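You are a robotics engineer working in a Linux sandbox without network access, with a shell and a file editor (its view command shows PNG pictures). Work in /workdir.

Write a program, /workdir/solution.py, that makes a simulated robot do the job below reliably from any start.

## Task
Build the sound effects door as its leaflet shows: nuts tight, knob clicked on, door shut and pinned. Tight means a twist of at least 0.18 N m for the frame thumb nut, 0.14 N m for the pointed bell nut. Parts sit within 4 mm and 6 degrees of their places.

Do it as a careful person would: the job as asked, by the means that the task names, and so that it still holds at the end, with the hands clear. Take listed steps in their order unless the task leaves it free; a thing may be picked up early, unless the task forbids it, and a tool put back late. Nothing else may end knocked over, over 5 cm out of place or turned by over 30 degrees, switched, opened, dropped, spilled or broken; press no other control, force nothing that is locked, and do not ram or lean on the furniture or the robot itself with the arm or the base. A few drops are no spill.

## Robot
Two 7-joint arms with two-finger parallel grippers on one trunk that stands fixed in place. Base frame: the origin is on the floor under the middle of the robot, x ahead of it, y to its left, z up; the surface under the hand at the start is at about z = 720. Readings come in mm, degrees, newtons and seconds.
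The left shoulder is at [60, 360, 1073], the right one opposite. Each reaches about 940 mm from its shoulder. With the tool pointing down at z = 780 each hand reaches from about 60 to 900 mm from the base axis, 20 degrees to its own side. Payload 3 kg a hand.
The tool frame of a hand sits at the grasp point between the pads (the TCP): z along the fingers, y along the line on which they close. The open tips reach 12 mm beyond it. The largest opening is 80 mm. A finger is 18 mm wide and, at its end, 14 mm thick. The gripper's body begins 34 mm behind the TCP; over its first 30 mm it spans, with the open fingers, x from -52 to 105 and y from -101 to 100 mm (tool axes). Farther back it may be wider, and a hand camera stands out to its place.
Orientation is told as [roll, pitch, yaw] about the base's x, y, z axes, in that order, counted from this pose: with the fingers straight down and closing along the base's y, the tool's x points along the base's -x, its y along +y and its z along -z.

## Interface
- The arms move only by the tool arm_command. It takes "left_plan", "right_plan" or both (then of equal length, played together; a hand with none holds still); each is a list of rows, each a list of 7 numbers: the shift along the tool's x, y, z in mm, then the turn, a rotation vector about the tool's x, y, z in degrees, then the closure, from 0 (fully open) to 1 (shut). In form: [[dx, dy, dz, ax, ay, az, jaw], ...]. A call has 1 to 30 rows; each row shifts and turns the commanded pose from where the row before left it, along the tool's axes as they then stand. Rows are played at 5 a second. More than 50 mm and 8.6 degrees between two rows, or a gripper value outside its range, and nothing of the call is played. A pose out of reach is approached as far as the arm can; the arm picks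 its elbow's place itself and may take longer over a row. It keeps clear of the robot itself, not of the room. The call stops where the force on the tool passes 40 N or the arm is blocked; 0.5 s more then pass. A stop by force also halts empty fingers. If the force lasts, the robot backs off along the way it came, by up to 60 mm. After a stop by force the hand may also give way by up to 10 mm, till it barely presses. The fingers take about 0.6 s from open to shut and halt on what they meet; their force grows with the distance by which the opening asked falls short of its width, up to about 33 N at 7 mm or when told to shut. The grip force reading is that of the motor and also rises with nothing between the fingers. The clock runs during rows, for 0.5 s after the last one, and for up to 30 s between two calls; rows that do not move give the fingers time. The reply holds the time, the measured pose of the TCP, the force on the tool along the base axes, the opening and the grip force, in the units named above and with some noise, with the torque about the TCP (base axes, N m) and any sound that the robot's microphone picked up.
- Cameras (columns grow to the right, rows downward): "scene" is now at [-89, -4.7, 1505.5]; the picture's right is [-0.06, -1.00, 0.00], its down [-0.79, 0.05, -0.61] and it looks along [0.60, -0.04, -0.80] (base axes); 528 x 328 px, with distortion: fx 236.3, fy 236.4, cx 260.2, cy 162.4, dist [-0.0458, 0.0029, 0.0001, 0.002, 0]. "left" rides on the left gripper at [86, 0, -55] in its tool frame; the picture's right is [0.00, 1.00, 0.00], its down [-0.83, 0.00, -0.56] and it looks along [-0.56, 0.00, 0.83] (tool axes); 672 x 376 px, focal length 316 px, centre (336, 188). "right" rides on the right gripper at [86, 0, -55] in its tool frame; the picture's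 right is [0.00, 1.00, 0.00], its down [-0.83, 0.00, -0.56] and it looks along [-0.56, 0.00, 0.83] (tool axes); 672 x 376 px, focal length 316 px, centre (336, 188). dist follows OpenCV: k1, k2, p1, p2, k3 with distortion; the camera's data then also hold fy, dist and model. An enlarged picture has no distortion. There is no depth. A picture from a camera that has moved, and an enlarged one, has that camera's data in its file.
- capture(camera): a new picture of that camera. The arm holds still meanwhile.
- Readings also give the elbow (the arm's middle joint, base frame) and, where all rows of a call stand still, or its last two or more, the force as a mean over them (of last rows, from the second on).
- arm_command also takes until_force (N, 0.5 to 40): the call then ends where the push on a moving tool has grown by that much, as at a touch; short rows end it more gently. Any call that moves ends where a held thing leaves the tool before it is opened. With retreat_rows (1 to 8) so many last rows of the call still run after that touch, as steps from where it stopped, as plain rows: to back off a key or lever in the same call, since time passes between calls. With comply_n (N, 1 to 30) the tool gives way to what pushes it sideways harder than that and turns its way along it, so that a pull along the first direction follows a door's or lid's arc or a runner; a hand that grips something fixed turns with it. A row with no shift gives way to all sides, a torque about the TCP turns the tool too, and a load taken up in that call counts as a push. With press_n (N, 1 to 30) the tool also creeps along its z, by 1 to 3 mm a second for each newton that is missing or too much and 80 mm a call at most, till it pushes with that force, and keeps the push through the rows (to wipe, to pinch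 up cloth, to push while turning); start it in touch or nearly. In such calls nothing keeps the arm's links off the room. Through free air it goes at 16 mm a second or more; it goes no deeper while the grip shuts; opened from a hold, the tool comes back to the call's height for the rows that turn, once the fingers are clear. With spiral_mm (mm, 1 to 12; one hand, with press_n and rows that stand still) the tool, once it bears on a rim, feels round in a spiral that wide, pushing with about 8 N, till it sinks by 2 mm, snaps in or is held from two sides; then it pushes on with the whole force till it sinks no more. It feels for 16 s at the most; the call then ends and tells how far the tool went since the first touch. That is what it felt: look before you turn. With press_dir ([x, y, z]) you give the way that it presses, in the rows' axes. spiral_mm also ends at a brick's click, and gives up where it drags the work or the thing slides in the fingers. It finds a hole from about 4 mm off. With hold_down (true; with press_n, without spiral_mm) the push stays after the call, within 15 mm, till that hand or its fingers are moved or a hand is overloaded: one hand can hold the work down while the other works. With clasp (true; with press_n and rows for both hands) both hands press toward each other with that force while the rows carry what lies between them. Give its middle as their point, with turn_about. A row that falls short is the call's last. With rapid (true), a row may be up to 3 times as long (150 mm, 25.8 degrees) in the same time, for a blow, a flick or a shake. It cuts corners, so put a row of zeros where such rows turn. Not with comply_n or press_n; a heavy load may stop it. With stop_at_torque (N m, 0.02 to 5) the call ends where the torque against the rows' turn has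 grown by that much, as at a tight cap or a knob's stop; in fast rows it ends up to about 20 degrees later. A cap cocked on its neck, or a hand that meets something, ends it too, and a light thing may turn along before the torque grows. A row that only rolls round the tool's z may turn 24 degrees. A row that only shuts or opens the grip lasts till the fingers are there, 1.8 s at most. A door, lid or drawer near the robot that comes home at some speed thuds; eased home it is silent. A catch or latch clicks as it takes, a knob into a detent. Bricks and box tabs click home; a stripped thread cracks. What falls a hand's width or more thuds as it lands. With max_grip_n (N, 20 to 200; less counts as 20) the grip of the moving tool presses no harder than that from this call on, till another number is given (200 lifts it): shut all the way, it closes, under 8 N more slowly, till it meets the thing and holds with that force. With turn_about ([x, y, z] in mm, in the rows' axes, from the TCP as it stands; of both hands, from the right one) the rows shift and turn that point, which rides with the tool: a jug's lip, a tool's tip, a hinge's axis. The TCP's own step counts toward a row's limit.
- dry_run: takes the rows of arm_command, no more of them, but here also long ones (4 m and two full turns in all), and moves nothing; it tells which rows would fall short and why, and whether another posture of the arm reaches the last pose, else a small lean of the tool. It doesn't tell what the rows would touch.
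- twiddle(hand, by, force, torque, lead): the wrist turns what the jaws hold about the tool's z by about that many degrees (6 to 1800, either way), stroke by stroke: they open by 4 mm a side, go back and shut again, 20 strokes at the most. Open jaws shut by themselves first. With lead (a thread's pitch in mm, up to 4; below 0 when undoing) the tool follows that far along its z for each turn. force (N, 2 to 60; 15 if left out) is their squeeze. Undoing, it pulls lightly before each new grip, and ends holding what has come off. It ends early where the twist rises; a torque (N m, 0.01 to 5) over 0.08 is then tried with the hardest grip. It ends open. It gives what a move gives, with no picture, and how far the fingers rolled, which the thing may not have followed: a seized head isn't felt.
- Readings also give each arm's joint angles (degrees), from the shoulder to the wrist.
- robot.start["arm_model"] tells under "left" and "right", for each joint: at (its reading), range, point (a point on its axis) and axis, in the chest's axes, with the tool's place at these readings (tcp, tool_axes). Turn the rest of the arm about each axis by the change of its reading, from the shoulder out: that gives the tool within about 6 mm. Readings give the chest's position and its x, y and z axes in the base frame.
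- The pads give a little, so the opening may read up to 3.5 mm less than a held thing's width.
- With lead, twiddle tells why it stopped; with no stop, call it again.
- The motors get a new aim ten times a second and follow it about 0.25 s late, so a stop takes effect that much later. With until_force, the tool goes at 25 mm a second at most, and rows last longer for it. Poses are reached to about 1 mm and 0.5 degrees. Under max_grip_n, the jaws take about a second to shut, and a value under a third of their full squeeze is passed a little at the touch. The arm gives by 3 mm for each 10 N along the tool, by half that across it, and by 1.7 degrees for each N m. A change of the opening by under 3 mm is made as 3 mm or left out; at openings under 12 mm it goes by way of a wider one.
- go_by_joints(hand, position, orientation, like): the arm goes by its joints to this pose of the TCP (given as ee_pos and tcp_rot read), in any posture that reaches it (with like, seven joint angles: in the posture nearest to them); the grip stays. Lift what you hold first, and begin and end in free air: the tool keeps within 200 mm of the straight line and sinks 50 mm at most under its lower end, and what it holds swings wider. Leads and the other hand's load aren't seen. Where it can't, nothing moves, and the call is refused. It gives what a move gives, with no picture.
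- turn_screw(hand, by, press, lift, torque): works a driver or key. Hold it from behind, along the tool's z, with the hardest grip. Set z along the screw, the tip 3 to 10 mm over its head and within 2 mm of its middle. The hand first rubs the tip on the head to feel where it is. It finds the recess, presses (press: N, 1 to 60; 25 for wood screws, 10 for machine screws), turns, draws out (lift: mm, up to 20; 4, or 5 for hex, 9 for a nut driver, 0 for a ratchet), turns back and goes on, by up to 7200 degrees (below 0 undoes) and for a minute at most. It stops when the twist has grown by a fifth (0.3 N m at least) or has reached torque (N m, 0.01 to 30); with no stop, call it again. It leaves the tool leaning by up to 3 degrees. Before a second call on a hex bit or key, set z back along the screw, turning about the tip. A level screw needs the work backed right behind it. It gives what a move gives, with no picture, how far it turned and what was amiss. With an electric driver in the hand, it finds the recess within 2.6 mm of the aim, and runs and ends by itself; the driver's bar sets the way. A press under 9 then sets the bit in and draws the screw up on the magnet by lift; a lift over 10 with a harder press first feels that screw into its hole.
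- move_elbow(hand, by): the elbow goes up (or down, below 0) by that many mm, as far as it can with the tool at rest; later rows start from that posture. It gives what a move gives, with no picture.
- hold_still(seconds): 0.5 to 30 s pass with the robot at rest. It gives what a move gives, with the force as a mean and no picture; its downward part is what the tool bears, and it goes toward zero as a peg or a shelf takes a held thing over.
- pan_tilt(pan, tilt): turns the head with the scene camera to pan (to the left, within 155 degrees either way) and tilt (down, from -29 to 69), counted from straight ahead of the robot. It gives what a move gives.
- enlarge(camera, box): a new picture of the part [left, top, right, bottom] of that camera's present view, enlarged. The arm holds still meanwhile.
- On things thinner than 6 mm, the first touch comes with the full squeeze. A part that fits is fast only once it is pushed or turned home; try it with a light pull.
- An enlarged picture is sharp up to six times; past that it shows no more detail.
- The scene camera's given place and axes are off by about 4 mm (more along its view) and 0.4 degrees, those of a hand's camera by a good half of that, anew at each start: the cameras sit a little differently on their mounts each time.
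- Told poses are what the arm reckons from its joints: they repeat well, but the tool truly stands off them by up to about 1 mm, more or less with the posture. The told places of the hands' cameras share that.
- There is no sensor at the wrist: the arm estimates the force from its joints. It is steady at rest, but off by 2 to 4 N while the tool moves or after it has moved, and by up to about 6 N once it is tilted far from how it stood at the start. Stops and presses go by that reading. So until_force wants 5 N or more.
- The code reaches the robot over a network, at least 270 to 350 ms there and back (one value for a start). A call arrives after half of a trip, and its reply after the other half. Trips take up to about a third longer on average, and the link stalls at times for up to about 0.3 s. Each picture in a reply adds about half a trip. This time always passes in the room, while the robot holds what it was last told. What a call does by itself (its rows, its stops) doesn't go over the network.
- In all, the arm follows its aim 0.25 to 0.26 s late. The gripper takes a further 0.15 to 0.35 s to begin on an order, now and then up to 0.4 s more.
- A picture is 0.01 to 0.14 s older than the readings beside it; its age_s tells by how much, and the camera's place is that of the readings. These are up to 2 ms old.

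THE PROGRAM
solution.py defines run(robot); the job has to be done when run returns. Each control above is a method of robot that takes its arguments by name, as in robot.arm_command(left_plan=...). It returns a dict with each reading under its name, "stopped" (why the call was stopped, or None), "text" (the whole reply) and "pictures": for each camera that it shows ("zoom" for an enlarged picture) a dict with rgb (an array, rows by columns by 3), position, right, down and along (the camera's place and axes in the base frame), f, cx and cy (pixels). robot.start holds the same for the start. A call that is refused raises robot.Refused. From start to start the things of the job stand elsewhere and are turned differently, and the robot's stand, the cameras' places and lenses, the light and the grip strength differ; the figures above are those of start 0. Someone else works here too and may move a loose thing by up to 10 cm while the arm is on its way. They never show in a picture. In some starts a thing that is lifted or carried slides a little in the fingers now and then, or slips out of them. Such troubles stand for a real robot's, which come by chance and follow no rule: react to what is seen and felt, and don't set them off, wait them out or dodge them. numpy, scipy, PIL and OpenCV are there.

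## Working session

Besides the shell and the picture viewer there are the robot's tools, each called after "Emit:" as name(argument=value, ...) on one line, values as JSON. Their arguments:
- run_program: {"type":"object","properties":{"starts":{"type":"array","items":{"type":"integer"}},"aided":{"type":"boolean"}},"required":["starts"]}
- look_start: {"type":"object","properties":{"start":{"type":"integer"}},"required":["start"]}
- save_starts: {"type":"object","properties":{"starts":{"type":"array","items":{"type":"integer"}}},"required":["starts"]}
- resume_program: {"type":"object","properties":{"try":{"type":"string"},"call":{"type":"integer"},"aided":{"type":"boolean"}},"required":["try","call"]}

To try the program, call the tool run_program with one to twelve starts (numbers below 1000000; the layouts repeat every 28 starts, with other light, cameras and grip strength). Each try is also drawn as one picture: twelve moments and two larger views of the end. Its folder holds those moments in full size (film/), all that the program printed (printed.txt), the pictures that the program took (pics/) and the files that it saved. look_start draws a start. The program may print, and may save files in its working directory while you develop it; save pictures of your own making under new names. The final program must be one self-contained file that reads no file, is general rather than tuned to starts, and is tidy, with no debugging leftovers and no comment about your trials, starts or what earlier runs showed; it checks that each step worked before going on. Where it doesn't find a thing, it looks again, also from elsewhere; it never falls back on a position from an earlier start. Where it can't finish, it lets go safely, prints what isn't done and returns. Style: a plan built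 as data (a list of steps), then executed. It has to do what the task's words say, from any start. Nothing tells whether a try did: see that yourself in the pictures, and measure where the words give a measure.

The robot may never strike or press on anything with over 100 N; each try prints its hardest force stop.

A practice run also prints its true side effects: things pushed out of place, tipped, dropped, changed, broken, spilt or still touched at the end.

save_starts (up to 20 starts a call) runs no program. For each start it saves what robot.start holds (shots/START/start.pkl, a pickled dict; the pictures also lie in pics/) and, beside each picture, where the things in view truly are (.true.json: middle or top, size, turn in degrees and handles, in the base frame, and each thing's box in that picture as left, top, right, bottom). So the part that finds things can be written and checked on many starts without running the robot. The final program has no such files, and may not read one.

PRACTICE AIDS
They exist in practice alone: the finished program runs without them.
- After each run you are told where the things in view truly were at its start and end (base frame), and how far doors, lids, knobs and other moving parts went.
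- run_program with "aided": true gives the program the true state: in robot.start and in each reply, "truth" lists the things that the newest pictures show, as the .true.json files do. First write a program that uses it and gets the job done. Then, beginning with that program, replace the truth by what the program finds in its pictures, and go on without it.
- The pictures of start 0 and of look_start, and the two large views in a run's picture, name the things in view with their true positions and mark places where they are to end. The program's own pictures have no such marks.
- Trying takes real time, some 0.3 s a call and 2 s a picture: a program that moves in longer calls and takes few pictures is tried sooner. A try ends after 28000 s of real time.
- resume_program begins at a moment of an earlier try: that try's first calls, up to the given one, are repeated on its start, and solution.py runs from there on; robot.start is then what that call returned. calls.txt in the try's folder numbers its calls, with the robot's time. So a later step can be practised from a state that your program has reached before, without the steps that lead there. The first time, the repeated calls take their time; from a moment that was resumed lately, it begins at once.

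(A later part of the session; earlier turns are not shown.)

```bash
cd /workdir && cat src/90_plan.py src/95_run.py src/75_choice.py
```

```text
# ---------------------------------------------------------------- the plan


@dataclass(eq=False)
class Step:
    """One step of the leaflet. A part that is fitted goes in along its own -z."""
    title: str
    part: str
    host: str                       # what it is fitted to
    seat: object                    # its pose at the end of the step, as a function of the cell
    depth: float = 0                # how far it goes in from the first contact
    marks: tuple = ((0, 0, 0),)     # its points that make that contact
    drive: object = Fitting.lower   # how it is taken home
    action: object = fit_part
    tilt: float = 120               # how far the tool may lean from the part's axis
    lead_in: tuple = (0, 0, 35)     # from where, in its host's axes, it comes to hover over its seat
    backed: float = 0               # how far behind its seat the other hand takes the push
    torque: float = 0               # the twist (N m) from which it is tight
    drop: float = 0                 # how far short of its seat it may be let go
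    pivot: tuple = (0, 0, 0)        # round which point it has play once it is in
    play: tuple = (0.5, 0.5, 1.5, 1, 1, 0.01)

    def standing_off(self, cell):
        """The shift from where the part hovers to where it is led in from."""
        return shift(cell[self.host].pose[:3, :3] @ self.lead_in)


def on(host, pose):
    return lambda cell: cell[host].pose @ pose


def door_seat(cell, ajar=NEARLY_SHUT):
    return cell["hinge post"].pose @ shift(PINTLE) @ turn(Z, -ajar) @ shift(-KNUCKLE)


def lintel_seat(cell):
    left, right = (apply(cell[post].pose, POST_HEIGHT * Z) for post in ("hinge post", "latch post"))
    return shift((left + right) / 2) @ turn(Z, azimuth(right - left))


def post_step(post, x):
    return Step(f"stand the {post} in its socket", post, "plinth", on("plinth", shift(x, SOCKET_Y, 0)),
                TENON_LENGTH, ((0, 0, -TENON_LENGTH),), play=(0.3, 0.3, 1.5, 0.7, 0.7, 1))


def nut_step(nut, post):
    return Step(f"tighten a thumb nut on the {post}", nut, post, on(post, shift(0, 0, POST_HEIGHT + LINTEL_HEIGHT)),
                STUD_TOP - POST_HEIGHT - LINTEL_HEIGHT, drive=Fitting.screw, tilt=NUT_LEAN, torque=0.18)


HINGED = {"pivot": KNUCKLE, "play": (0.4, 0.4, 1.5, 0.4, 0.4, 4)}
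PLAN = [
    post_step("hinge post", -SOCKET_X),
    post_step("latch post", SOCKET_X),
    Step("hang the door", "door", "hinge post", lambda cell: door_seat(cell, cell.ajar),
         20.2, (KNUCKLE, KNUCKLE + HINGE_SPACING * Z), Fitting.hang, lead_in=(0, -50, 0), **HINGED),
    Step("click the knob on", "knob", "door", on("door", SPINDLE), 9.3, drive=Fitting.click, tilt=60,
         lead_in=(0, -35, 0), backed=DOOR_BACK),
    Step("shut the door", "door", "hinge post", door_seat, drive=None, action=shut_door, **HINGED),
    Step("pin the door", "pin", "door", on("door", shift(HASP_EYE - PIN_SHANK * Z)), PIN_SHANK, drive=Fitting.bolt,
         tilt=90, lead_in=(0, 0, 20), drop=9, pivot=(0, 0, PIN_SHANK), play=(0.5, 0.5, 1.5, 3, 3, 0.01)),
    Step("lay the lintel on the posts", "lintel", "plinth", lintel_seat, STUD_TOP - POST_HEIGHT,
         ((-SOCKET_X, 0, 0), (SOCKET_X, 0, 0)), tilt=20, play=(1, 1, 1.5, 0.5, 0.5, 0.5)),
    nut_step("first nut", "hinge post"),
    nut_step("second nut", "latch post"),
    Step("put the dome on", "dome", "lintel", on("lintel", shift(0, 0, DOME_SEAT)), BELL_STUD_TOP - DOME_SEAT, tilt=45),
    Step("tighten the bell nut", "bell nut", "lintel", on("lintel", shift(0, 0, DOME_SEAT + DOME_HEIGHT)),
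         BELL_STUD_TOP - DOME_SEAT - DOME_HEIGHT, drive=Fitting.screw, tilt=NUT_LEAN, torque=0.14),
]


# ---------------------------------------------------------------- carrying out the plan

TRIES = 8


def feel_hands(cell):
    """Notes what has slipped out of a hand."""
    for arm in cell.arms:
        if arm.load:
            arm.play([arm.pose] * 5)
            if arm.opening < 1.5:
                arm.load.lose()
                arm.load = None


def look_round(cell, part):
    """Finds the parts anew that a fallen one has knocked aside."""
    for other in cell.loose():
        if other is not part and not other.firm and near_to(part.points(), other.points(), 25).any():
            if cell.measure(look_over(cell, other), [other], least=CONFIRMED):
                other.lose()
                locate(cell, other, other.last_seen, fallen=True)


def recover(cell, step, afresh):
    """Takes the hands away after trouble, and finds the frame, the step's part and what has moved."""
    feel_hands(cell)
    part, plinth = cell[step.part], cell["plinth"]
    for arm in cell.arms:
        if arm.load and (afresh or arm.load is not part or part.in_doubt or not look_at(cell, arm, part)):
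            put_away(cell, arm)
    if part.in_doubt:
        part.lose()
    overview = cell.overview()
    if cell.measure([overview], cell.built(), needed=[plinth]):
        locate(cell, plinth, plinth.middle(), fallen=False)
    follow_moves(cell, Search(overview, cell.table))
    for thing in cell.loose():
        thing.handy = False
    if part.pose is None and not found_in_place(cell, step):
        locate(cell, part, part.last_seen, fallen=True)
        part.faint = np.linalg.norm(part.middle() - part.last_seen) < 8
        look_round(cell, part)


def persist(cell, action, step):
    for attempt in range(TRIES):
        try:
            if attempt or cell[step.part].pose is None:
                recover(cell, step, afresh=attempt % 3 == 0)
            return action(cell, step)
        except Trouble as trouble:
            print(f"Trouble with the step '{step.title}': {trouble}.")
    raise Trouble(f"the step '{step.title}' is given up")


def prepare(cell):
    for _ in range(3):
        try:
            find_kit(cell)
            return choose_ajar(cell)
        except Trouble as trouble:
            print(f"Trouble with finding the kit: {trouble}.")
    raise Trouble("the kit is not found")


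def stand_down(cell):
    """Sets down what is still held and takes the hands away."""
    for _ in range(TRIES):
        try:
            feel_hands(cell)
            for arm in cell.arms:
                if arm.load:
                    put_away(cell, arm)
            return cell.park()
        except Trouble as trouble:
            print(f"Trouble with clearing the hands: {trouble}.")


def run(robot):
    cell = Cell(robot)
    try:
        prepare(cell)
        for step in PLAN:
            for coming in 2 * PLAN[len(cell.done):]:
                if coming.drive and not cell[coming.part].handy:
                    persist(cell, bring_within_reach, coming)
            persist(cell, step.action, step)
            cell.done.append(step)
    except Trouble as trouble:
        print(f"Stopping: {trouble}.")
    stand_down(cell)
    left = [step.title for step in PLAN[len(cell.done):]]
    print(f"Not done: {'; '.join(left)}." if left else "The door is built, shut and pinned.")


# ---------------------------------------------------------------- choosing hands, grips and viewpoints

STAND_OFF, LIFT, HOVER, SWEEP = 75.0, 55.0, 9.0, 80.0
HAND_OVER_COST, FAIR_VIEW, GOOD_ENOUGH = 1.0, 2.4, 3.0


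@dataclass(eq=False)
class Stand:
    """An arm with a grip at a part, whose axes are counted anew by a symmetry."""
    arm: Arm
    grip: Grip
    symmetry: np.ndarray = None
    postures: np.ndarray = None
    cost: float = 0.0
    backing: np.ndarray = None      # the other arm's postures if it has to take the push


@dataclass
class Way:
    """The stands in which a part is held in turn, and the meetings at which it changes hands."""
    stands: list
    meetings: list
    cost: float


def stands(cell, part, grips, path, backings=None):
    """For each arm and grip the best stand on a path of tool poses, a function of the tool's pose in the part."""
    helpers = {arm: backings(arm.other) if backings else [(None, 0)] for arm in cell.arms}
    found = []
    for offset in (0, 10, 20) if part.kind in ROUND else (0,):
        cases = list(itertools.product(grips, part.symmetries @ turn(Z, offset)))
        paths = np.array([path(symmetry @ grip.tool) for grip, symmetry in cases])
        for arm, backing, extra in [(arm, *helper) for arm in cell.arms for helper in helpers[arm]]:
            helper = arm.other.berth(backing) if backings else arm.other.solids(arm.other.parked, loaded=False)
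            postures, costs = arm.rate(cell.room(helper, without=[part]), paths, [grip.opening for grip, _ in cases])
            found += [Stand(arm, *cases[i], postures[i], costs[i] + cases[i][0].cost / 2 + extra, backing)
                      for i in np.flatnonzero(np.isfinite(costs))]
        if cheapest(found) < 1:
            break
    return list({(stand.arm, stand.grip): stand for stand in sorted(found, key=lambda stand: -stand.cost)}.values())


def cheapest(found):
    return min((stand.cost for stand in found), default=np.inf)


def picks(cell, part, pose, grips=None):
    return stands(cell, part, grips or grips_for(part.kind),
                  lambda tool: [pose @ tool @ shift(0, 0, -STAND_OFF), pose @ tool, shift(0, 0, LIFT) @ pose @ tool])


def placings(cell, step):
    part, seat = cell[step.part], step.seat(cell)
    lead_in, home = step.standing_off(cell) @ seat @ shift(0, 0, step.depth + HOVER), seat @ shift(0, 0, step.drop)
    grips = [grip for grip in grips_for(part.kind)
             if grip.fits and grip.tilt < step.tilt + 1 and abs(grip.tool[2, 1]) < 0.5]
    backings = functools.partial(fingertip_backings, cell, seat @ shift(0, 0, -step.backed)) if step.backed else None
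    return stands(cell, part, grips, lambda tool: [lead_in @ tool, home @ tool, home @ tool @ shift(0, 0, -STAND_OFF)],
                  backings)


def fingertip_backings(cell, point, arm):
    """A few pairs of postures, standing off and close, in which shut fingertips take a push along a pose's -z."""
    tips, push = shut_fingers(), -point[:3, 2]
    paths, costs = [], []
    for aside, down, roll in itertools.product(range(-60, 61, 12), range(0, 61, 12), range(0, 360, 20)):
        along = -apply(turn(Z, aside), push) * np.cos(np.radians(down)) - Z * np.sin(np.radians(down))
        turned = align(Z, along) @ turn(Z, roll)
        depths = apply(turned, tips) @ push
        nearest = apply(turned, tips[depths < depths.min() + 0.5].mean(axis=0))
        if angle_between(along, -push) < 62 and abs(turned[2, 1]) < 0.6:
            paths.append([shift(point[:3, 3] + away * push - nearest) @ turned for away in (40, 10)])
            costs.append(angle_between(along, -push) / 150)
    postures, rated = arm.rate(cell.room(), np.array(paths), 0)
    return [(postures[i], rated[i] + costs[i]) for i in np.argsort(rated + costs)[:7:3] if np.isfinite(rated[i])]


def swings(cell, ajar):
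    """The stands in which a hand can take the door by its top and swing it shut from this angle."""
    door, arc = cell["door"], [door_seat(cell, angle) for angle in np.linspace(ajar, NEARLY_SHUT, int(ajar / 5) + 2)]
    if cell.room(without=cell.built()).clearance(carry(np.array(arc), door.shape.solids), 5).min() < 5:
        return []
    with supposing(cell):
        cell["knob"].pose = None
        return stands(cell, door, SWING_HOLDS, lambda tool: [arc[0] @ tool @ shift(0, 0, -STAND_OFF)]
                      + [pose @ tool for pose in arc] + [arc[-1] @ tool @ shift(0, 0, -STAND_OFF)])


def meeting(cell, part, giver, taker):
    """Postures in which one stand can hand a part to another, or None."""
    spin = partners(part.kind, giver.grip)[taker.grip]
    tools = {giver.arm: giver.grip.tool, taker.arm: spin @ taker.grip.tool}
    middle = np.mean([tool[:3, 3] for tool in tools.values()], axis=0)
    turns = Rotation.random(1500, random_state=0).as_matrix()
    inward = {arm: unit([0.4, -np.sign(arm.shoulder[1]), -0.8]) for arm in tools}
    awkward = sum(angle_between(turns @ tool[:3, 2], inward[arm]) ** 2 for arm, tool in tools.items())
    turned = np.array([frame(rotation) @ shift(-middle) for rotation in turns[np.argsort(awkward)[:40]]])
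    room = cell.room(without=[part])
    places = np.array([(x, y, z) for z in (890, 970, 1070) for x in (430, 520) for y in (0, 130, -130)])
    for place in places[np.argsort(cell.table.margin(places) < 70, kind="stable")]:
        poses = shift(place) @ turned
        poses = poses[room.clearance(carry(poses, part.shape.solids), 40) >= 40]
        if not len(poses):
            continue
        rated = [arm.rate(room, np.stack([poses @ tool @ shift(0, 0, -STAND_OFF), poses @ tool], axis=1), 60)
                 for arm, tool in tools.items()]
        costs = rated[0][1] + rated[1][1]
        for i in np.argsort(costs)[:4]:
            if costs[i] < 1.5 and arms_apart(giver.arm, rated[0][0][i], rated[1][0][i]):
                return rated[0][0][i], rated[1][0][i], spin
    return None


def arms_apart(arm, postures, others):
    """Whether each arm's links keep well clear of the whole other arm."""
    for one, own, theirs in ((arm, postures, others), (arm.other, others, postures)):
        room = Room(skin(every(one.solids(own, loaded=False)), 25.0))
        if room.clearance(one.other.link_solids(theirs), 40).min() < 40:
            return False
    return True


def best_way(cell, part, starts, ends):
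    """The cheapest way from one of the starts to one of the ends, with up to two changes of hands."""
    ways = [Way([start, end], [], start.cost + end.cost) for start in starts for end in ends
            if start.arm is end.arm and start.grip is end.grip]
    best = min(ways, key=lambda way: way.cost, default=Way([], [], np.inf))
    chains = []
    for start, end in itertools.product(starts, ends):
        cost = start.cost + end.cost + HAND_OVER_COST
        if cost < best.cost and start.arm is not end.arm and end.grip in partners(part.kind, start.grip):
            chains.append(Way([start, end], [], cost))
        if cost + HAND_OVER_COST < best.cost and start.arm is end.arm:
            between = [grip for grip in partners(part.kind, start.grip) if grip in partners(part.kind, end.grip)]
            chains += [Way([start, Stand(start.arm.other, grip), end], [], cost + HAND_OVER_COST + grip.cost)
                       for grip in between if end.grip in partners(part.kind, grip)]
    for way in sorted(chains, key=lambda way: way.cost)[:5]:
        way.meetings = [meeting(cell, part, *pair) for pair in zip(way.stands, way.stands[1:])]
        if all(way.meetings):
            return way
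    return best


def first_stands(cell, part):
    arm = cell.holder(part)
    return [Stand(arm, arm.grip)] if arm else picks(cell, part, part.pose)


def way_to_fit(cell, step):
    part = cell[step.part]
    return best_way(cell, part, first_stands(cell, part), placings(cell, step))


@contextlib.contextmanager
def supposing(cell):
    """Whatever is supposed of the things meanwhile is forgotten afterwards."""
    kept = [(thing, thing.pose, thing.rest, thing.fitted_by) for thing in cell.things.values()]
    try:
        yield
    finally:
        for thing, *state in kept:
            thing.pose, thing.rest, thing.fitted_by = state


@contextlib.contextmanager
def foreseeing(cell, step):
    """The table as it will be when this step's turn has come."""
    with supposing(cell):
        for earlier in PLAN[len(cell.done):PLAN.index(step)]:
            cell.move(cell[earlier.part], earlier.seat(cell))
            cell[earlier.part].fitted_by = earlier
        yield


def choose_ajar(cell):
    """Sets how far the door is to stand open while two hands squeeze the knob on."""
    costs = {}
    for cell.ajar in (NEARLY_SHUT, 30, 55, 80, 105):
        costs[cell.ajar] = 0
        for step in [step for step in PLAN if step.part in ("door", "knob")][:2 if cell.ajar == NEARLY_SHUT else 3]:
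            with foreseeing(cell, step):
                found = placings(cell, step) if step.drive else swings(cell, cell.ajar)
            costs[cell.ajar] += cheapest(found)
        if costs[cell.ajar] < GOOD_ENOUGH:
            break
    cell.ajar = min(costs, key=costs.get)


def free_spots(cell, part, rest):
    """Spots of the bare table on which a part could rest so, the roomiest and handiest first."""
    yaws = [0] if part.kind in ROUND and abs(rest[2, 2]) > 0.9 else range(0, 360, 30)
    spots = np.array([on_table(x, y, yaw) for x in range(340, 760, 25) for y in range(-500, 501, 25) for yaw in yaws])
    points = apply_each(spots @ rest, part.skin[::max(1, len(part.skin) // 40)])
    others = np.vstack([thing.points()[::3] for thing in cell.known() if thing is not part] + [cell.table.clutter])
    room = cKDTree(others[:, :2]).query(points[..., :2], distance_upper_bound=70)[0].min(axis=1)
    to_plinth = np.linalg.norm(spots[:, :2, 3] - cell["plinth"].pose[:2, 3], axis=1)
    costs = (np.maximum(70 - room, 0) / 30 + np.maximum(230 - to_plinth, 0) / 60
             + np.hypot(spots[:, 0, 3] - 480, spots[:, 1, 3] / 2) / 150)
    margins = cell.table.margin(points).min(axis=1)
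    costs += np.maximum(110 - margins, 0) / 50 + np.random.default_rng(0).uniform(0, 0.6, len(costs))
    usable = np.flatnonzero((room > 22) & (margins > 40))
    return spots[usable[np.argsort(costs[usable])]]


def better_spots(cell, part):
    """Spots and rests for a part: lying as usual, or else as it has fallen."""
    usual = RESTS[part.kind][0]
    yield from ((spot, usual) for spot in free_spots(cell, part, usual)[:24])
    for rest in RESTS[part.kind][1:]:
        if abs(rest[2, 2] - part.rest[2, 2]) < 0.2:
            yield from ((spot, rest) for spot in free_spots(cell, part, rest)[:8])


def way_to_better_spot(cell, step, cost_as_it_lies=np.inf):
    """A way to a spot from which the part can be fitted better when its turn has come, that spot and the rest on it."""
    part = cell[step.part]
    starts = first_stands(cell, part)
    with foreseeing(cell, step):
        ends = placings(cell, step)
    best, least = None, 2 * cost_as_it_lies
    for spot, rest in better_spots(cell, part):
        if least <= cheapest(starts) + 2 * cheapest(ends) + 1.5:
            break
        with foreseeing(cell, step):
            later = best_way(cell, part, picks(cell, part, spot @ rest), ends).cost
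        if 2 * later < least:
            way = best_way(cell, part, starts, picks(cell, part, spot @ rest))
            if way.cost + 2 * later < least:
                best, least = (way, spot, rest), way.cost + 2 * later
    return best


def sweep_paths(cell, part, room, outward):
    """Paths of shut fingertips that come down behind a part and push it over free ground, with their costs."""
    points, middle = part.points(), part.middle()
    low, high = points[:, 2].min(), points[:, 2].max() + 4
    leans = itertools.product((5, 25, 40, 55), (0, 25, -25, 50, -50), (0, 90, 180, 270))
    turns = [turn(Z, outward + aside) @ turn(Y, -tilt) @ TOOL_DOWN @ turn(Z, roll) for tilt, aside, roll in leans]
    tools = np.array([shift(*middle[:2], low + 4 - apply(turned, shut_fingers())[:, 2].min()) @ turned
                      for turned in turns])
    tools = tools[TABLE_Z + height_over_table(carry(tools, PALM_SOLIDS)) > min(high, low + 12)]
    hand = skin(single(hand_solids(np.eye(4)[None], 0)), 4.0)
    for push in (heading(side) for side in CHANCE.uniform(0, 30) + np.arange(0, 360, 30)):
        slides = np.array([shift(length * push + 3 * Z) @ part.pose for length in np.linspace(0, SWEEP, 8)[1:]])
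        goal, moves = middle + SWEEP * push, (LIFT * Z, 0 * Z, SWEEP * push, (SWEEP - 8) * push + LIFT * Z)
        if room.clearance(carry(slides, part.shape.solids), 3, False).min() < 2 or cell.table.margin(goal) < 60:
            continue
        cost = np.hypot(goal[0] - 480, goal[1] / 2) / 40 - min(room.tree.query(goal)[0], 120) / 30
        for tool, touching in zip(tools, apply_each(tools, hand)):
            touching, across = touching[touching[:, 2] < high], np.cross(Z, push)
            ahead = points[np.abs((points - middle) @ across) < np.abs((touching - middle) @ across).max() + 5]
            behind = shift(((ahead @ push).min() - (touching @ push).max() - 6) * push) @ tool
            yield [shift(move) @ behind for move in moves], cost + np.linalg.norm(behind[:2, 3] - middle[:2]) / 50


def best_sweep(cell, part):
    """The arm that can best push a part to where it may be gripped, and its postures; or None."""
    cases = []
    for arm in cell.arms:
        room = cell.room(arm.other.berth(arm.other.parked), without=[part])
        found = list(sweep_paths(cell, part, room, azimuth(part.middle() - arm.shoulder)))
        if found:
            postures, rated = arm.rate(room, np.array([path for path, _ in found]), 0)
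            rated += [cost for _, cost in found]
            cases += [(-rated[i], arm, postures[i]) for i in np.flatnonzero(np.isfinite(rated))]
    return best_first(cases)[0][1:] if cases else None


def aim(target, side, elevation, distance):
    """The pose of a camera that looks at a target from a side."""
    along = -heading(side) * np.cos(np.radians(elevation)) - Z * np.sin(np.radians(elevation))
    right = heading(side + 90)
    return frame(np.array([right, np.cross(along, right), along]).T, target - distance * along)


def viewpoint(cell, arm, eyes, costs, keep_off):
    """The best posture that the arm can get to for one of the camera poses, turned any way about its view; its cost."""
    order = np.argsort(costs)
    order = order[np.isfinite(np.take(costs, order))]
    room, rolls = cell.room(keep_off), [turn(Z, roll) @ inv(LENS) for roll in range(0, 360, 45)]
    best, least, blocked = None, np.inf, 0
    for first in range(0, len(order), 12):
        if costs[order[first]] + 0.4 > least or blocked > 6:
            break
        batch = np.repeat(order[first:first + 12], len(rolls))
        tools = np.array([eyes[i] @ rolls[k % len(rolls)] for k, i in enumerate(batch)])
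        roomy = np.flatnonzero(room.clearance(hand_solids(tools, 80), 35) >= 35)
        if len(roomy):
            postures, rated = arm.rate(room, tools[roomy, None], 80)
            rated += np.take(costs, batch[roomy]) + np.abs(postures[:, 0] - arm.joints).max(axis=1) / 400
            for i in np.argsort(rated)[:3]:
                if rated[i] < least:
                    if arm.route(arm.parked, postures[i, 0], room, [0.8]) is None:
                        blocked += 1
                    else:
                        best, least = postures[i, 0], rated[i]
    return best, least


def watch_posts(cell, step, stand):
    """Postures from which the other hand sees a hovering part, so that two sides are seen in all, and their cost."""
    worker, part, groups = stand.arm, cell[step.part], []
    with supposing(cell):
        hovering = part.pose = step.seat(cell) @ shift(0, 0, step.depth + HOVER) @ stand.symmetry
        for mark in apply(hovering, step.marks):
            for points in (part.points(), np.vstack([thing.points() for thing in cell.built()])):
                distances = np.linalg.norm(points - mark, axis=1)
                groups.append(CHANCE.choice(points[distances < distances.min() + 25], 80))
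        solids = [solid for thing in cell.known() for solid in thing.solids()]
    tool, points = hovering @ stand.grip.tool, np.vstack(groups)
    solids += single(hand_solids(tool[None], stand.grip.width) + worker.link_solids(stand.postures[1]))
    carried = carry(worker.tool(stand.postures[:2]) @ inv(stand.grip.tool), part.shape.solids)
    keep_off = worker.berth(stand.postures) + carried
    middle = points.mean(axis=0)

    def shown(eye):
        local = apply(inv(eye), points)
        in_view = np.all(np.abs(local[:, :2]) < HAND_VIEW * local[:, 2:], axis=1)
        seen = in_view & ~hidden(points, eye[:3, 3], solids, -0.8)
        return seen.reshape(len(groups), -1).mean(axis=1).min()

    eyes = [aim(middle, side, elevation, distance) for side in CHANCE.uniform(0, 20) + np.arange(0, 360, 20)
            for elevation in (12, 25, 40, 55) for distance in (230, 320)]
    costs = np.array([4 * max(0.45 - share, 0) if share > 0.08 else np.inf for share in map(shown, eyes)])
    costs += [np.linalg.norm(eye[:3, 3] - middle) / 300 for eye in eyes]
    sights, postures, total = [tool @ LENS] if shown(tool @ LENS) > 0.15 else [], [], []
    while len(sights) < 2:
        alike = [sum(2 * (unit(middle - sight[:3, 3]) @ eye[:3, 2]) ** 4 for sight in sights) for eye in eyes]
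        posture, cost = viewpoint(cell, worker.other, eyes, costs + alike, keep_off)
        if posture is None:
            return [], np.inf
        postures.append(posture)
        total.append(cost)
        sights.append(worker.other.tool(posture) @ LENS)
    return postures, max(total)


def watched_way(cell, step):
    """The best way to fit a part for which the other hand can watch, and that hand's postures."""
    part = cell[step.part]
    starts, ends, best, least = first_stands(cell, part), placings(cell, step), (None, None), np.inf
    for _ in range(5):
        way = best_way(cell, part, starts, ends)
        if way.cost + FAIR_VIEW >= least:
            break
        end = way.stands[-1]
        posts, cost = watch_posts(cell, step, end)
        if way.cost + cost < least:
            best, least = (way, posts), way.cost + cost
        ends.remove(end)
        for other in ends:
            other.cost += np.clip(cost - FAIR_VIEW, 0, 2) / 2 * (other.arm is end.arm)
    return best
```

```bash
cd /workdir && cat src/47_find.py src/60_arm.py
```

```text
# ---------------------------------------------------------------- finding things by colour and outline

NOT_FOUND = (0.0, None, None)
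ANY = (-999, 999)
TEAK, BEECH = (ANY, (0, 59), (0.2, 9)), (ANY, (55, 86), (0.22, 9))
PAINTS = {  # ranges of lightness, hue and saturation, all counted from the table's own colour
    "table": ((-0.7, 0.3), ANY, (-1, 0.045)),
    "plain": ((-0.8, 9), ANY, (-1, 0.22)),
    "leaflet": ((0.1, 9), ANY, (0.03, 0.2)),
    "plinth": TEAK, "door rest": TEAK, "pin block": TEAK,
    "hinge post": BEECH, "latch post": BEECH, "lintel": BEECH,
    "door": ((-9, -0.2), (68, 175), (0.18, 9)),
    "bell nut": (ANY, (68, 90), (0.5, 9)),
    "pin": (ANY, (-15, 25), (0.4, 9)),
    "thumb nut": ((-9, -0.4), ANY, (-1, 0.2)),
    "knob": ((-0.15, 9), (0, 110), (0.045, 0.32)),
    "dome": ((-0.8, 9), (0, 110), (0.03, 0.2)),
}


def ground(middle, radius, spacing):
    """Points of the table's plane within a circle."""
    ticks = np.arange(-radius, radius + 1, spacing)
    x, y = (axis.ravel() for axis in np.meshgrid(ticks, ticks))
    return np.c_[x + middle[0], y + middle[1], 0 * x + TABLE_Z][np.hypot(x, y) <= radius]


class Search:
    """Looks for things that rest on the table in one picture, whose middle shows mostly the table."""

    def __init__(self, picture, table=None):
        self.picture, self.maps = picture, {}
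        self.middle = picture.eye[:3, 3] + picture.eye[:3, 2] * (TABLE_Z - picture.eye[2, 3]) / picture.eye[2, 2]
        bare = ground(self.middle, 220, 6)
        bare = bare[~hidden(bare, picture.eye[:3, 3], picture.blockers) & (table.margin(bare) > 10 if table else True)]
        red, green, blue = (np.log(cv2.GaussianBlur(np.float32(plane), (0, 0), 1.2) + 6)
                            for plane in cv2.split(picture.rgb))
        tints = (red + green + blue) / 3, np.subtract(red, green, out=red), np.subtract(green, blue, out=green)
        samples = np.array([self.read(tint, bare, np.nan) for tint in tints]).T
        samples = np.vstack([samples[np.isfinite(samples[:, 0])], [[4.8, 0.03, 0.05]] * 20])
        for _ in range(2):
            off_colour = np.hypot(*(samples - np.median(samples, axis=0)).T[1:])
            samples = samples[np.argsort(off_colour)[:len(samples) * 2 // 3]]
        for tint, of_table in zip(tints, np.median(samples, axis=0)):
            tint -= of_table
        light, red, yellow = tints
        self.measures = [np.float16(m) for m in (light, np.degrees(np.arctan2(yellow, red)), np.hypot(red, yellow))]

    def read(self, image, points, beyond):
        """The image's values where the points show."""
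        return self.lookup(image, apply(inv(self.picture.eye), points), beyond)

    def lookup(self, image, local, beyond):
        column, row = np.moveaxis(np.rint(self.picture.pixels(local)).astype(np.int32), -1, 0)
        height, width = image.shape
        shown = (local[..., 2] > 20) & (column >= 0) & (column < width) & (row >= 0) & (row < height)
        return np.where(shown, image.take(row * width + column, mode="clip"), np.float32(beyond))

    def painted(self, kind):
        """For each pixel, from 0 to 1, how well it matches the paint of this kind of thing."""
        paint = PAINTS[kind]
        if paint not in self.maps:
            margin = 0.5
            for measure, (low, high), softness in zip(map(np.float32, self.measures), paint, (0.2, 6, 0.03)):
                margin = np.minimum(margin, np.minimum(measure - low, high - measure) / softness)
            self.maps[paint] = np.float16(np.maximum(margin + 0.5, 0))
            if kind == "knob":  # its neck is of brass
                self.maps[paint] = np.maximum(self.maps[paint], 0.7 * self.painted("bell nut"))
        return self.maps[paint]

    def edge_distances(self):
        """For each of eight directions, how far every pixel is from an edge that runs about that way."""
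        across = down = np.int16(0)
        for plane in cv2.split(self.picture.smooth(1.0)):
            slopes = [np.int16(cv2.Sobel(plane, cv2.CV_32F, *order)) for order in ((1, 0), (0, 1))]
            stronger = np.hypot(*slopes) > np.hypot(across, down)
            across, down = np.where(stronger, slopes[0], across), np.where(stronger, slopes[1], down)
        edges = cv2.Canny(across, down, 16, 34, L2gradient=True) > 0
        bins = np.arctan2(down, across) * 8 / np.pi
        gaps = (np.uint8(~(edges & (np.abs((bins - k + 4) % 8 - 4) < 0.9))) for k in range(8))
        return [np.float16(np.minimum(cv2.distanceTransform(image, cv2.DIST_L2, 3), 999)) for image in gaps]

    def colour_scores(self, stencil, kind, places, yaw):
        """How well a thing at each place would cover its paint, with the bare table round it."""
        to_eye, paint, table, scores = inv(self.picture.eye), self.painted(kind), self.painted("table"), []
        for local in np.array_split(np.float32(apply(to_eye, places))[:, None], len(places) // 1000 + 1):
            inside, around = (local + np.float32(points @ (to_eye @ turn(Z, yaw))[:3, :3].T) for points in stencil)
            bare = self.lookup(table, around, 0) - self.lookup(paint, around, 0)
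            scores.append(self.lookup(paint, inside, 0.4).mean(axis=1) + 0.3 * bare.mean(axis=1))
        return np.concatenate(scores)

    def paint_scores(self, thing, poses, solids):
        """How well a thing would cover its paint in each of many like poses."""
        eye = self.picture.eye
        seen = ~hidden(apply(poses[0], thing.body), eye[:3, 3], solids + self.picture.blockers)
        paint = self.lookup(self.painted(thing.kind), apply_each(inv(eye) @ poses, thing.body[seen]), np.nan)
        return np.nansum(paint, axis=1) / np.maximum(np.isfinite(paint).sum(axis=1), len(seen) / 3)

    def outline_scores(self, thing, poses, tolerance, solids):
        """How near to the picture's edges a thing's edges would lie in each of many poses like the first."""
        eye, pose = self.picture.eye, poses[0]
        points, tangents, _ = thing.shape.contour(apply(inv(pose), eye[:3, 3]))
        few = np.arange(0, len(points), len(points) // 160 + 1)
        few = few[~hidden(apply(pose, points[few]), eye[:3, 3], thing.shape.placed(pose) + solids)]
        run = np.subtract(*(self.picture.project(apply(pose, ends[few])) for ends in (points + tangents, points)))
        bins = np.rint(np.arctan2(run[:, 0], -run[:, 1]) * 8 / np.pi) % 8
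        local, reach = apply_each(inv(eye) @ poses, points[few]), tolerance * self.picture.f
        misses = [self.lookup(self.edge_distances[k], local[:, bins == k], np.nan) * local[:, bins == k, 2] / reach
                  for k in range(8)]
        return np.nan_to_num(np.maximum(1 - np.hstack(misses), 0), nan=0.4).sum(axis=1) / max(len(few), 30)

    def guesses(self, thing, rest, area, solids):
        """The likeliest spots of a thing, first by its paint and then by its outline, and how coarse they are."""
        stencil, eye = (apply(rest, thing.body), thing.surround(rest)), self.picture.eye[:3, 3]
        size = np.linalg.norm(stencil[1], axis=1).max()
        spacing = float(np.clip(size / 9, 3, 14))
        yaws, places = thing.yaws(rest, 4 if size > 200 else 6 if size > 60 else 10), area(spacing)
        centres = places + stencil[0][:, 2].mean() * Z
        to_paint = cv2.distanceTransform(np.uint8(self.painted(thing.kind) < 0.7), cv2.DIST_L2, 3)
        near = self.read(to_paint, centres, 0) * np.linalg.norm(centres - eye, axis=1) / self.picture.f < size / 2
        near &= self.picture.shows(self.picture.project(centres))
        places = places[near][~hidden(centres[near], eye, solids + self.picture.blockers)]
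        scores, spots = np.array([self.colour_scores(stencil, thing.kind, places, yaw) for yaw in yaws]), []
        least, moves = max(0.45, scores.max(initial=0) - 0.35), ground((0, 0), 3.5 * spacing, spacing / 2) - TABLE_Z * Z
        moves = moves[np.argsort(np.linalg.norm(moves, axis=1))]
        for _ in range(14):
            if scores.max(initial=0) <= least:
                break
            place = places[scores.max(axis=0).argmax()]
            close = np.linalg.norm(places - place, axis=1) < 3.2 * spacing
            by_yaw, cases = scores[:, close].max(axis=1), []
            for yaw in yaws[by_yaw > by_yaw.max() - 0.25]:
                around = frame(np.tile(turn(Z, yaw)[:3, :3], (len(moves), 1, 1)), place + moves)
                both = (self.colour_scores(stencil, thing.kind, place + moves, yaw) / 2
                        + self.outline_scores(thing, around @ rest, spacing * 0.8, solids))
                cases.append((both.max(), around[both.argmax()]))
            spots += best_first(cases)[:3]
            scores[:, close] = 0
        return [spot for _, spot in best_first(spots)[:7]], spacing

    def judge(self, thing, rest, spot, spacing, solids, lean):
        """From 0 to 1 how well the picture bears a guess out, and the pose that it refines to."""
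        chain = [Unknown(spot, (spacing, spacing, 1.5 + lean, 0.1 + lean, 0.1 + lean, 8)), rest]
        view = (self.picture, [self.picture.eye], self.picture.blockers, [])
        reaches = np.maximum(np.multiply((0.6, 0.3, 0.15, 0), spacing), 1.2)
        share, = fit([view], [(thing.shape, chain)], solids, reaches)
        pose = chain_pose(chain)
        return share * min(1.0, 0.25 + self.paint_scores(thing, pose[None], solids)[0]), pose

    def find(self, thing, rests, middle, radius, others, table, lean):
        """The score, pose and rest for each place within a circle at which the thing seems to be, the best first.

        It may be off its rest by about lean (mm and degrees). What lies right against the leaflet
        counts for less: it may be one of the leaflet's drawings.
        """
        solids, found = [solid for other in others for solid in other.solids()], [NOT_FOUND]
        in_the_way = [other for other in others if other.firm or not lean]
        points = np.vstack([other.points() for other in in_the_way] + [[0, 0, 1e4]])
        printed = cKDTree(np.vstack([other.points()[:, :2] for other in others if other.kind == "leaflet"] + [[0, 0]]))

        def area(floor, spacing):
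            places = ground(middle, radius, spacing)
            places = places[table.margin(places) > -30]
            if floor > TABLE_Z + 20:
                places = places[near_to(points[np.abs(points[:, 2] - floor) < 30], places, thing.size / 2)]
            return places[~near_to(points[points[:, 2] > floor + 5], places, 8)]

        for rest in rests:
            floor = TABLE_Z + apply(rest, thing.skin)[:, 2].min()
            spots, spacing = self.guesses(thing, rest, functools.partial(area, floor), solids)
            for spot in spots:
                score, pose = self.judge(thing, rest, spot, spacing, solids, lean)
                if not overlaps(thing, pose, in_the_way, 3 + lean):
                    by_leaflet = printed.query(apply(pose, thing.skin[::3])[:, :2])[0].min() < 12
                    found.append((score * (0.75 if by_leaflet else 1), pose, rest))
        return best_first(found)


def best_first(cases):
    return sorted(cases, key=lambda case: -case[0])


def near_to(points, places, distance):
    """Which places lie within a distance of any of the points, seen from above."""
    return cKDTree(points[:, :2]).query(places[:, :2], distance_upper_bound=distance)[0] < distance


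def overlaps(thing, pose, others, depth):
    """Whether a thing at a pose would stick so deep in one of the others."""
    points = apply(pose, thing.skin[::3])
    return any(distance_to(apply(inv(at), points), *solid).min() < -depth
               for other in others for at, *solid in other.solids())


def climb(thing, pose, searches, solids):
    """Moves a guess, free in all ways, to where several pictures bear it out best."""
    scatter = np.diag(np.square([6 + thing.size / 16] * 3 + [12] * 3))
    for tolerance in np.geomspace(4 + thing.size / 20, 1.5, 10):
        steps = np.vstack([np.zeros(6), CHANCE.multivariate_normal(np.zeros(6), scatter, 500)])
        middle = pose @ shift(thing.centre)
        poses = middle @ from_twist(steps) @ shift(-thing.centre)
        scores = sum(search.outline_scores(thing, poses, tolerance, solids) + search.paint_scores(thing, poses, solids)
                     for search in searches)
        best = steps[np.argsort(-scores)[:20]]
        pose, scatter = middle @ from_twist(best.mean(axis=0)) @ shift(-thing.centre), np.cov(best.T) + scatter / 6
    return pose


class Table:
    """How far the table reaches, and what stands on it that is no part of the job."""

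    CELL, CORNER, CELLS = 4.0, np.array([100.0, -1100.0]), (350, 550)

    def __init__(self, search):
        self.clutter = np.zeros((0, 3))
        x, y = np.indices(self.CELLS) * self.CELL + self.CORNER[:, None, None]
        self.grid = np.dstack([x, y, 0 * x + TABLE_Z])
        grey = cv2.morphologyEx(np.uint8(search.read(search.painted("table"), self.grid, 0) > 0.5),
                                cv2.MORPH_OPEN, np.ones((4, 4)))
        _, labels, stats, _ = cv2.connectedComponentsWithStats(grey, connectivity=4)
        largest = np.uint8(labels == 1 + np.argmax(stats[1:, cv2.CC_STAT_AREA], keepdims=True))
        top = cv2.fillConvexPoly(0 * grey, cv2.convexHull(cv2.findNonZero(largest)), 1)
        within, beyond = (cv2.distanceTransform(side, cv2.DIST_L2, 3) for side in (top, 1 - top))
        self.margins = self.CELL * (within - beyond)

    def margin(self, points):
        """How far inside the table's edge the points lie."""
        cells = np.clip(np.rint((points[..., :2] - self.CORNER) / self.CELL), 0, np.subtract(self.CELLS, 1)).astype(int)
        return self.margins[cells[..., 0], cells[..., 1]]

    def note_clutter(self, search, solids):
        """Whatever is coloured or dark beside the known solids counts as a heap, the wider the higher."""
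        picture = search.picture
        taken = (search.read(search.painted("plain"), self.grid, 1) < 0.5) & (self.margins > 25)
        taken[taken] = ~hidden(self.grid[taken], picture.eye[:3, 3], solids + picture.blockers, 12)
        taken = cv2.morphologyEx(np.uint8(taken), cv2.MORPH_CLOSE, np.ones((4, 4)))
        heights = 8 + 1.5 * self.CELL * cv2.distanceTransform(taken, cv2.DIST_L2, 3)
        self.clutter = (self.grid + np.minimum(heights, 60)[..., None] * Z)[taken > 0][::2]

    def clear_round(self, points):
        self.clutter = self.clutter[~near_to(points, self.clutter, 20)]


# ---------------------------------------------------------------- moving an arm

OPEN_AIR = 300.0    # how high over the table a hand is clear of everything


class Trouble(Exception):
    """A step did not go as it should."""


def told_angles(tool):
    """A tool's roll, pitch and yaw as the robot counts them."""
    yaw = azimuth(-tool[:, 0])
    rest = turn(Z, -yaw) @ tool @ TOOL_DOWN
    return [float(angle) for angle in (azimuth((rest[1, 1], -rest[1, 2])), azimuth((rest[0, 0], -rest[2, 0])), yaw)]


class Arm(Kinematics):
    """One arm with its gripper and its camera."""

    def __init__(self, cell, side):
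        super().__init__(side, cell.robot.start)
        self.cell, self.side = cell, side
        self.jaw, self.lens, self.vias = 0.0, LENS, []
        self.load, self.grip, self.in_hand = None, None, None
        parking = shift(330, 520 if side == "left" else -520, 1100) @ TOOL_DOWN
        postures, strains = self.postures(parking[None])
        self.parked = postures[0, np.argmin(strains[0])]

    def reading(self, name):
        return np.array(self.cell.readings[f"{self.side}_{name}"], float)

    @property
    def pose(self):
        angles = Rotation.from_euler("xyz", self.reading("tcp_rot"), degrees=True)
        return frame(angles.as_matrix(), self.reading("ee_pos")) @ TOOL_DOWN

    @property
    def joints(self):
        return self.from_reading(self.reading("joint angles"))

    @property
    def opening(self):
        return float(self.reading("grip_width"))

    @property
    def other(self):
        return next(arm for arm in self.cell.arms if arm is not self)

    def solids(self, joints, loaded=True):
        """The solids of the arm, its hand and its load, each with its poses for many postures."""
        tools = self.tool(np.atleast_2d(joints))
        load = carry(tools @ self.in_hand, self.load.shape.solids) if self.load and loaded else []
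        return hand_solids(tools, self.opening) + load + self.link_solids(joints)

    def berth(self, joints=None):
        """The arm's solids as the other arm must reckon with them: the robot keeps its links well apart."""
        joints = self.joints if joints is None else joints
        links = [(poses, half + BERTH, is_round) for poses, half, is_round in self.link_solids(joints)]
        return self.solids(joints) + links

    def play(self, poses, **options):
        """Leads the tool through the poses, one a row, and returns the last reply."""
        steps = [twist(inv(a) @ b) for a, b in zip([self.pose] + list(poses), poses)]
        rows = [[*map(float, step), self.jaw] for step in steps]
        for first in range(0, len(rows), 30):
            reply = self.cell.call("arm_command", **{f"{self.side}_plan": rows[first:first + 30]}, **options)
            if reply["stopped"]:
                break
        return reply

    def line(self, goal, stride=20.0, rest=0, **options):
        """Moves the tool straight to the goal, by about stride mm a row."""
        start = self.pose
        step = twist(inv(start) @ goal)
        rows = int(np.ceil(max(np.linalg.norm(step[:3]) / stride, np.linalg.norm(step[3:]) / 5, 1)))
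        poses = [start @ from_twist(step * (i + 1) / rows) for i in range(rows)]
        return self.play(poses + [goal] * rest, **options)

    def expect_free(self, reply):
        if reply["stopped"]:
            raise Trouble(f"the {self.side} arm was stopped: {reply['stopped']}")

    def glide(self, goal, stride=15.0):
        """Moves straight through free air, and stops at an unexpected touch."""
        self.expect_free(self.line(goal, stride, until_force=12))

    def set_opening(self, opening, **options):
        jaw = float(np.clip(1 - opening / 80, 0, 1))
        if jaw != self.jaw or abs(opening - self.opening) > 3:
            self.jaw = jaw
            self.play([self.pose] * 2, **options)

    def way_out(self, joints, room, margin):
        """The nearest posture with enough room that a straight move reaches without coming closer to anything."""
        tool, here = self.tool(joints), room.clearance(self.solids(joints), margin)[0]
        slopes = [unit(heading(side) + rise * Z) for rise in (2, 0.5) for side in range(0, 360, 45)]
        directions = np.array([Z, -tool[:3, 2], *slopes])
        postures = np.tile(joints, (len(directions), 1))
        best, most = joints, here
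        for length in range(12, 260, 12):
            if most >= margin or not len(directions):
                break
            goals = np.array([shift(length * direction) @ tool for direction in directions])
            postures, reached = self.solve(goals, postures, 6)
            clear = np.where(reached, room.clearance(self.solids(postures), margin), -np.inf)
            if clear.max() > most:
                best, most = postures[clear.argmax()], clear.max()
            directions, postures = directions[clear > here - 1.5], postures[clear > here - 1.5]
        return best, most

    def passes(self, a, b, room, margin):
        way = np.linspace(a, b, int(np.abs(b - a).max() / 2) + 2)
        return all(room.clearance(self.solids(way[part]), margin).min() >= margin
                   for part in (slice(len(way) // 10, None, 5), slice(None)))

    def detour(self, start, end, room, margin):
        """The shortest clear chain of postures from start to end; a load should stay over the table."""
        between = start + np.clip(CHANCE.uniform(-0.6, 1.6, (90, 1)), 0, 1) * (end - start)
        tools = self.tool(between)
        tools[:, :3, 3] += CHANCE.uniform((-260, -140, -60), (40, 140, 280), (90, 3))
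        vias, reached = self.solve(tools, between, 20, 0.2)
        vias = np.vstack([vias[reached & (self.strain(vias) < MOST_STRAIN)], self.parked, *self.vias[-12:]])
        nodes = np.vstack([start, end, vias[room.clearance(self.solids(vias), 50) >= margin + 3]])
        points, clear = self.tool(nodes)[:, :3, 3], set()
        places, tolls = np.c_[nodes, points / 4], 8 + 50 * (bool(self.load) and self.cell.table.margin(points) < 50)
        lengths = np.linalg.norm(places[:, None] - places, axis=2) + np.reshape(tolls, (-1, 1)) + tolls
        for _ in range(250):
            nexts = dijkstra(lengths, indices=1, return_predecessors=True)[1]
            path = [0]
            while path[-1] not in (1, -9999):
                path.append(nexts[path[-1]])
            if path[-1] != 1:
                break
            for leg in sorted(set(zip(path, path[1:])) - clear):
                if not self.passes(*nodes[list(leg)], room, margin):
                    lengths[leg] = lengths[leg[::-1]] = np.inf
                    break
                clear.add(leg)
            else:
                self.vias += list(nodes[path[1:-1]])
                return list(nodes[path])
        return None

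    def route(self, source, goal, room, tightness=(0.85, 0.7, 0.55, 0.45)):
        """Postures that lead from one to another without touching anything, or None."""
        (start, first), (end, last) = (self.way_out(joints, room, 36) for joints in (source, goal))
        for margin in np.multiply(tightness, min(first, last)):
            way = [start, end] if self.passes(start, end, room, margin) else self.detour(start, end, room, margin)
            if way:
                return np.array([source, *way, goal])
        return None

    def travel(self, goal):
        """Takes the arm to a posture through free air."""
        room = self.cell.room(self.other.berth())
        if max(gap(self.pose, self.tool(goal))) > 2:
            legs = [self.route(self.joints, goal, room)]
            if legs[0] is None:
                legs = [self.route(self.joints, self.parked, room), self.route(self.parked, goal, room)]
            if any(leg is None for leg in legs):
                raise Trouble(f"the {self.side} arm finds no clear way")
            self.follow(np.vstack(legs))
        if np.abs(goal - self.joints).max() > 25:
            self.swing_elbow(goal, room)

    def follow(self, way):
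        """Leads the tool as it goes with a chain of postures, easing in and out."""
        fine = np.vstack([np.linspace(a, b, 60) for a, b in zip(way, way[1:])])
        tools = self.tool(fine)
        steps = np.array([gap(a, b) for a, b in zip(tools, tools[1:])])
        cost = np.max([steps[:, 0] / 28, steps[:, 1] / 5.5, np.abs(np.diff(fine, axis=0)).max(axis=1) / 7], axis=0)
        along = np.r_[0, np.cumsum(cost)]
        share = np.linspace(0, 1, int(along[-1] * 1.05) + 3)[1:]
        marks = along[-1] * (share - 0.4 * np.sin(2 * np.pi * share) / (2 * np.pi))
        postures = np.array([np.interp(marks, along, joint) for joint in fine.T]).T
        self.expect_free(self.play(list(self.tool(postures))))

    def swing_elbow(self, goal, room):
        """Changes from the posture that the robot has chosen to the planned one, as far as that is safe.

        The tool sways meanwhile, so below the open air this is done by small steps.
        """
        pose, chain = self.tool(goal), [self.joints]
        if height_over_table(self.solids(goal))[0] > OPEN_AIR:
            chain.append(goal)
        else:
            for left in range(int(np.abs(goal - chain[0]).max() / 22) + 1, 0, -1):
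                chain += list(self.solve(pose[None], [chain[-1] + (goal - chain[-1]) / left], 20)[0])
            if not all(np.abs(b - a).max() < 45 and self.passes(a, b, room, 5) for a, b in zip(chain, chain[1:])):
                return
        for posture in chain[1:]:
            try:
                reply = self.cell.call("go_by_joints", hand=self.side, position=pose[:3, 3].tolist(),
                                       orientation=told_angles(pose), like=self.to_reading(posture).tolist())
            except Trouble:
                return
            self.expect_free(reply)

    def waiting(self):
        """The posture in which the arm keeps out of the way; a load stays over the table."""
        if not self.load:
            return self.parked
        tools = np.array([shift(x, np.sign(self.shoulder[1]) * y, 1120) @ TOOL_DOWN
                          for y in (480, 380, 280) for x in (400, 500, 600)])
        postures, strains = self.postures(tools[[np.argmax(self.cell.table.margin(tools[:, :3, 3]) > 70)]])
        return postures[0, np.argmin(strains[0])]

    def park(self):
        posture = self.waiting()
        if gap(self.pose, self.tool(posture))[0] > 20:
            self.travel(posture)

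    def capture(self):
        data = self.cell.call("capture", camera=self.side)["pictures"][self.side]
        self.cell.readings[f"{self.side}_tcp_rot"] = told_angles(told_pose(data) @ inv(LENS))
        eye = (self.pose @ self.lens)[:3, 3]
        blockers = [(at, *solid) for at, *solid in self.cell.robot_solids()
                    if distance_to(apply(inv(at), eye), *solid) > 20]
        return Picture(data, self.side, self.pose, self.lens, blockers)

    def rate(self, room, paths, openings):
        """Postures for short paths of tool poses, and their costs (infinite if one won't do)."""
        count, length = paths.shape[:2]
        postures, costs = np.zeros((count, length, 7)), np.full(count, np.inf)
        openings = np.broadcast_to(openings, count)
        hands = hand_solids(paths.reshape(-1, 4, 4), np.repeat(openings, length))
        left = np.flatnonzero(height_over_table(hands).reshape(count, length).min(axis=1) > 1.2)
        if len(left):
            joints, strains = self.postures(paths[left, 0])
            postures[left, 0], costs[left] = joints[range(len(left)), strains.argmin(axis=1)], strains.min(axis=1)
        for k in range(1, length):
            left = np.flatnonzero(costs < MOST_STRAIN)
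            if len(left):
                postures[left, k], reached = self.solve(paths[left, k], postures[left, k - 1], 18, 0.2)
                costs[left] = np.where(reached, np.maximum(costs[left], self.strain(postures[left, k])), np.inf)
        costs[costs >= MOST_STRAIN] = np.inf
        for k in range(length):
            left = np.flatnonzero(np.isfinite(costs))
            if len(left):
                links = room.clearance(self.link_solids(postures[left, k]), 60)
                cramped = ((60 - links) / 40) ** 2 / 2 + np.maximum(20 - links, 0) / 8
                costs[left] += np.where(links > 10, cramped, np.inf)
        left = np.flatnonzero(np.isfinite(costs))
        if len(left):
            hand = swept_clearance(room, paths[left], openings[left])
            costs[left] += np.where(hand > 1.5, (np.maximum(12 - hand, 0) / 11) ** 3 + (25 - hand) / 200, np.inf)
        return postures, costs


def swept_clearance(room, paths, openings):
    """How close (25 at the most) a hand comes to anything on each of many paths that run straight from pose to pose."""
    corners, least = paths.swapaxes(0, 1), np.full(len(paths), 25.0)
    stages = [(tools, 25) for tools in corners]
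    for a, b in zip(corners, corners[1:]):
        length = np.linalg.norm((b - a)[:, :3, 3], axis=1).max()
        stages += [(tools, 9) for tools in np.linspace(a, b, int(length / 12) + 2)[1:-1]]
    for tools, enough in stages:
        left = np.flatnonzero(least > 0)
        if len(left):
            clear = room.clearance(hand_solids(tools[left], openings[left]), enough, False)
            least[left] = np.where(clear < enough, np.minimum(least[left], clear), least[left])
    return least
```

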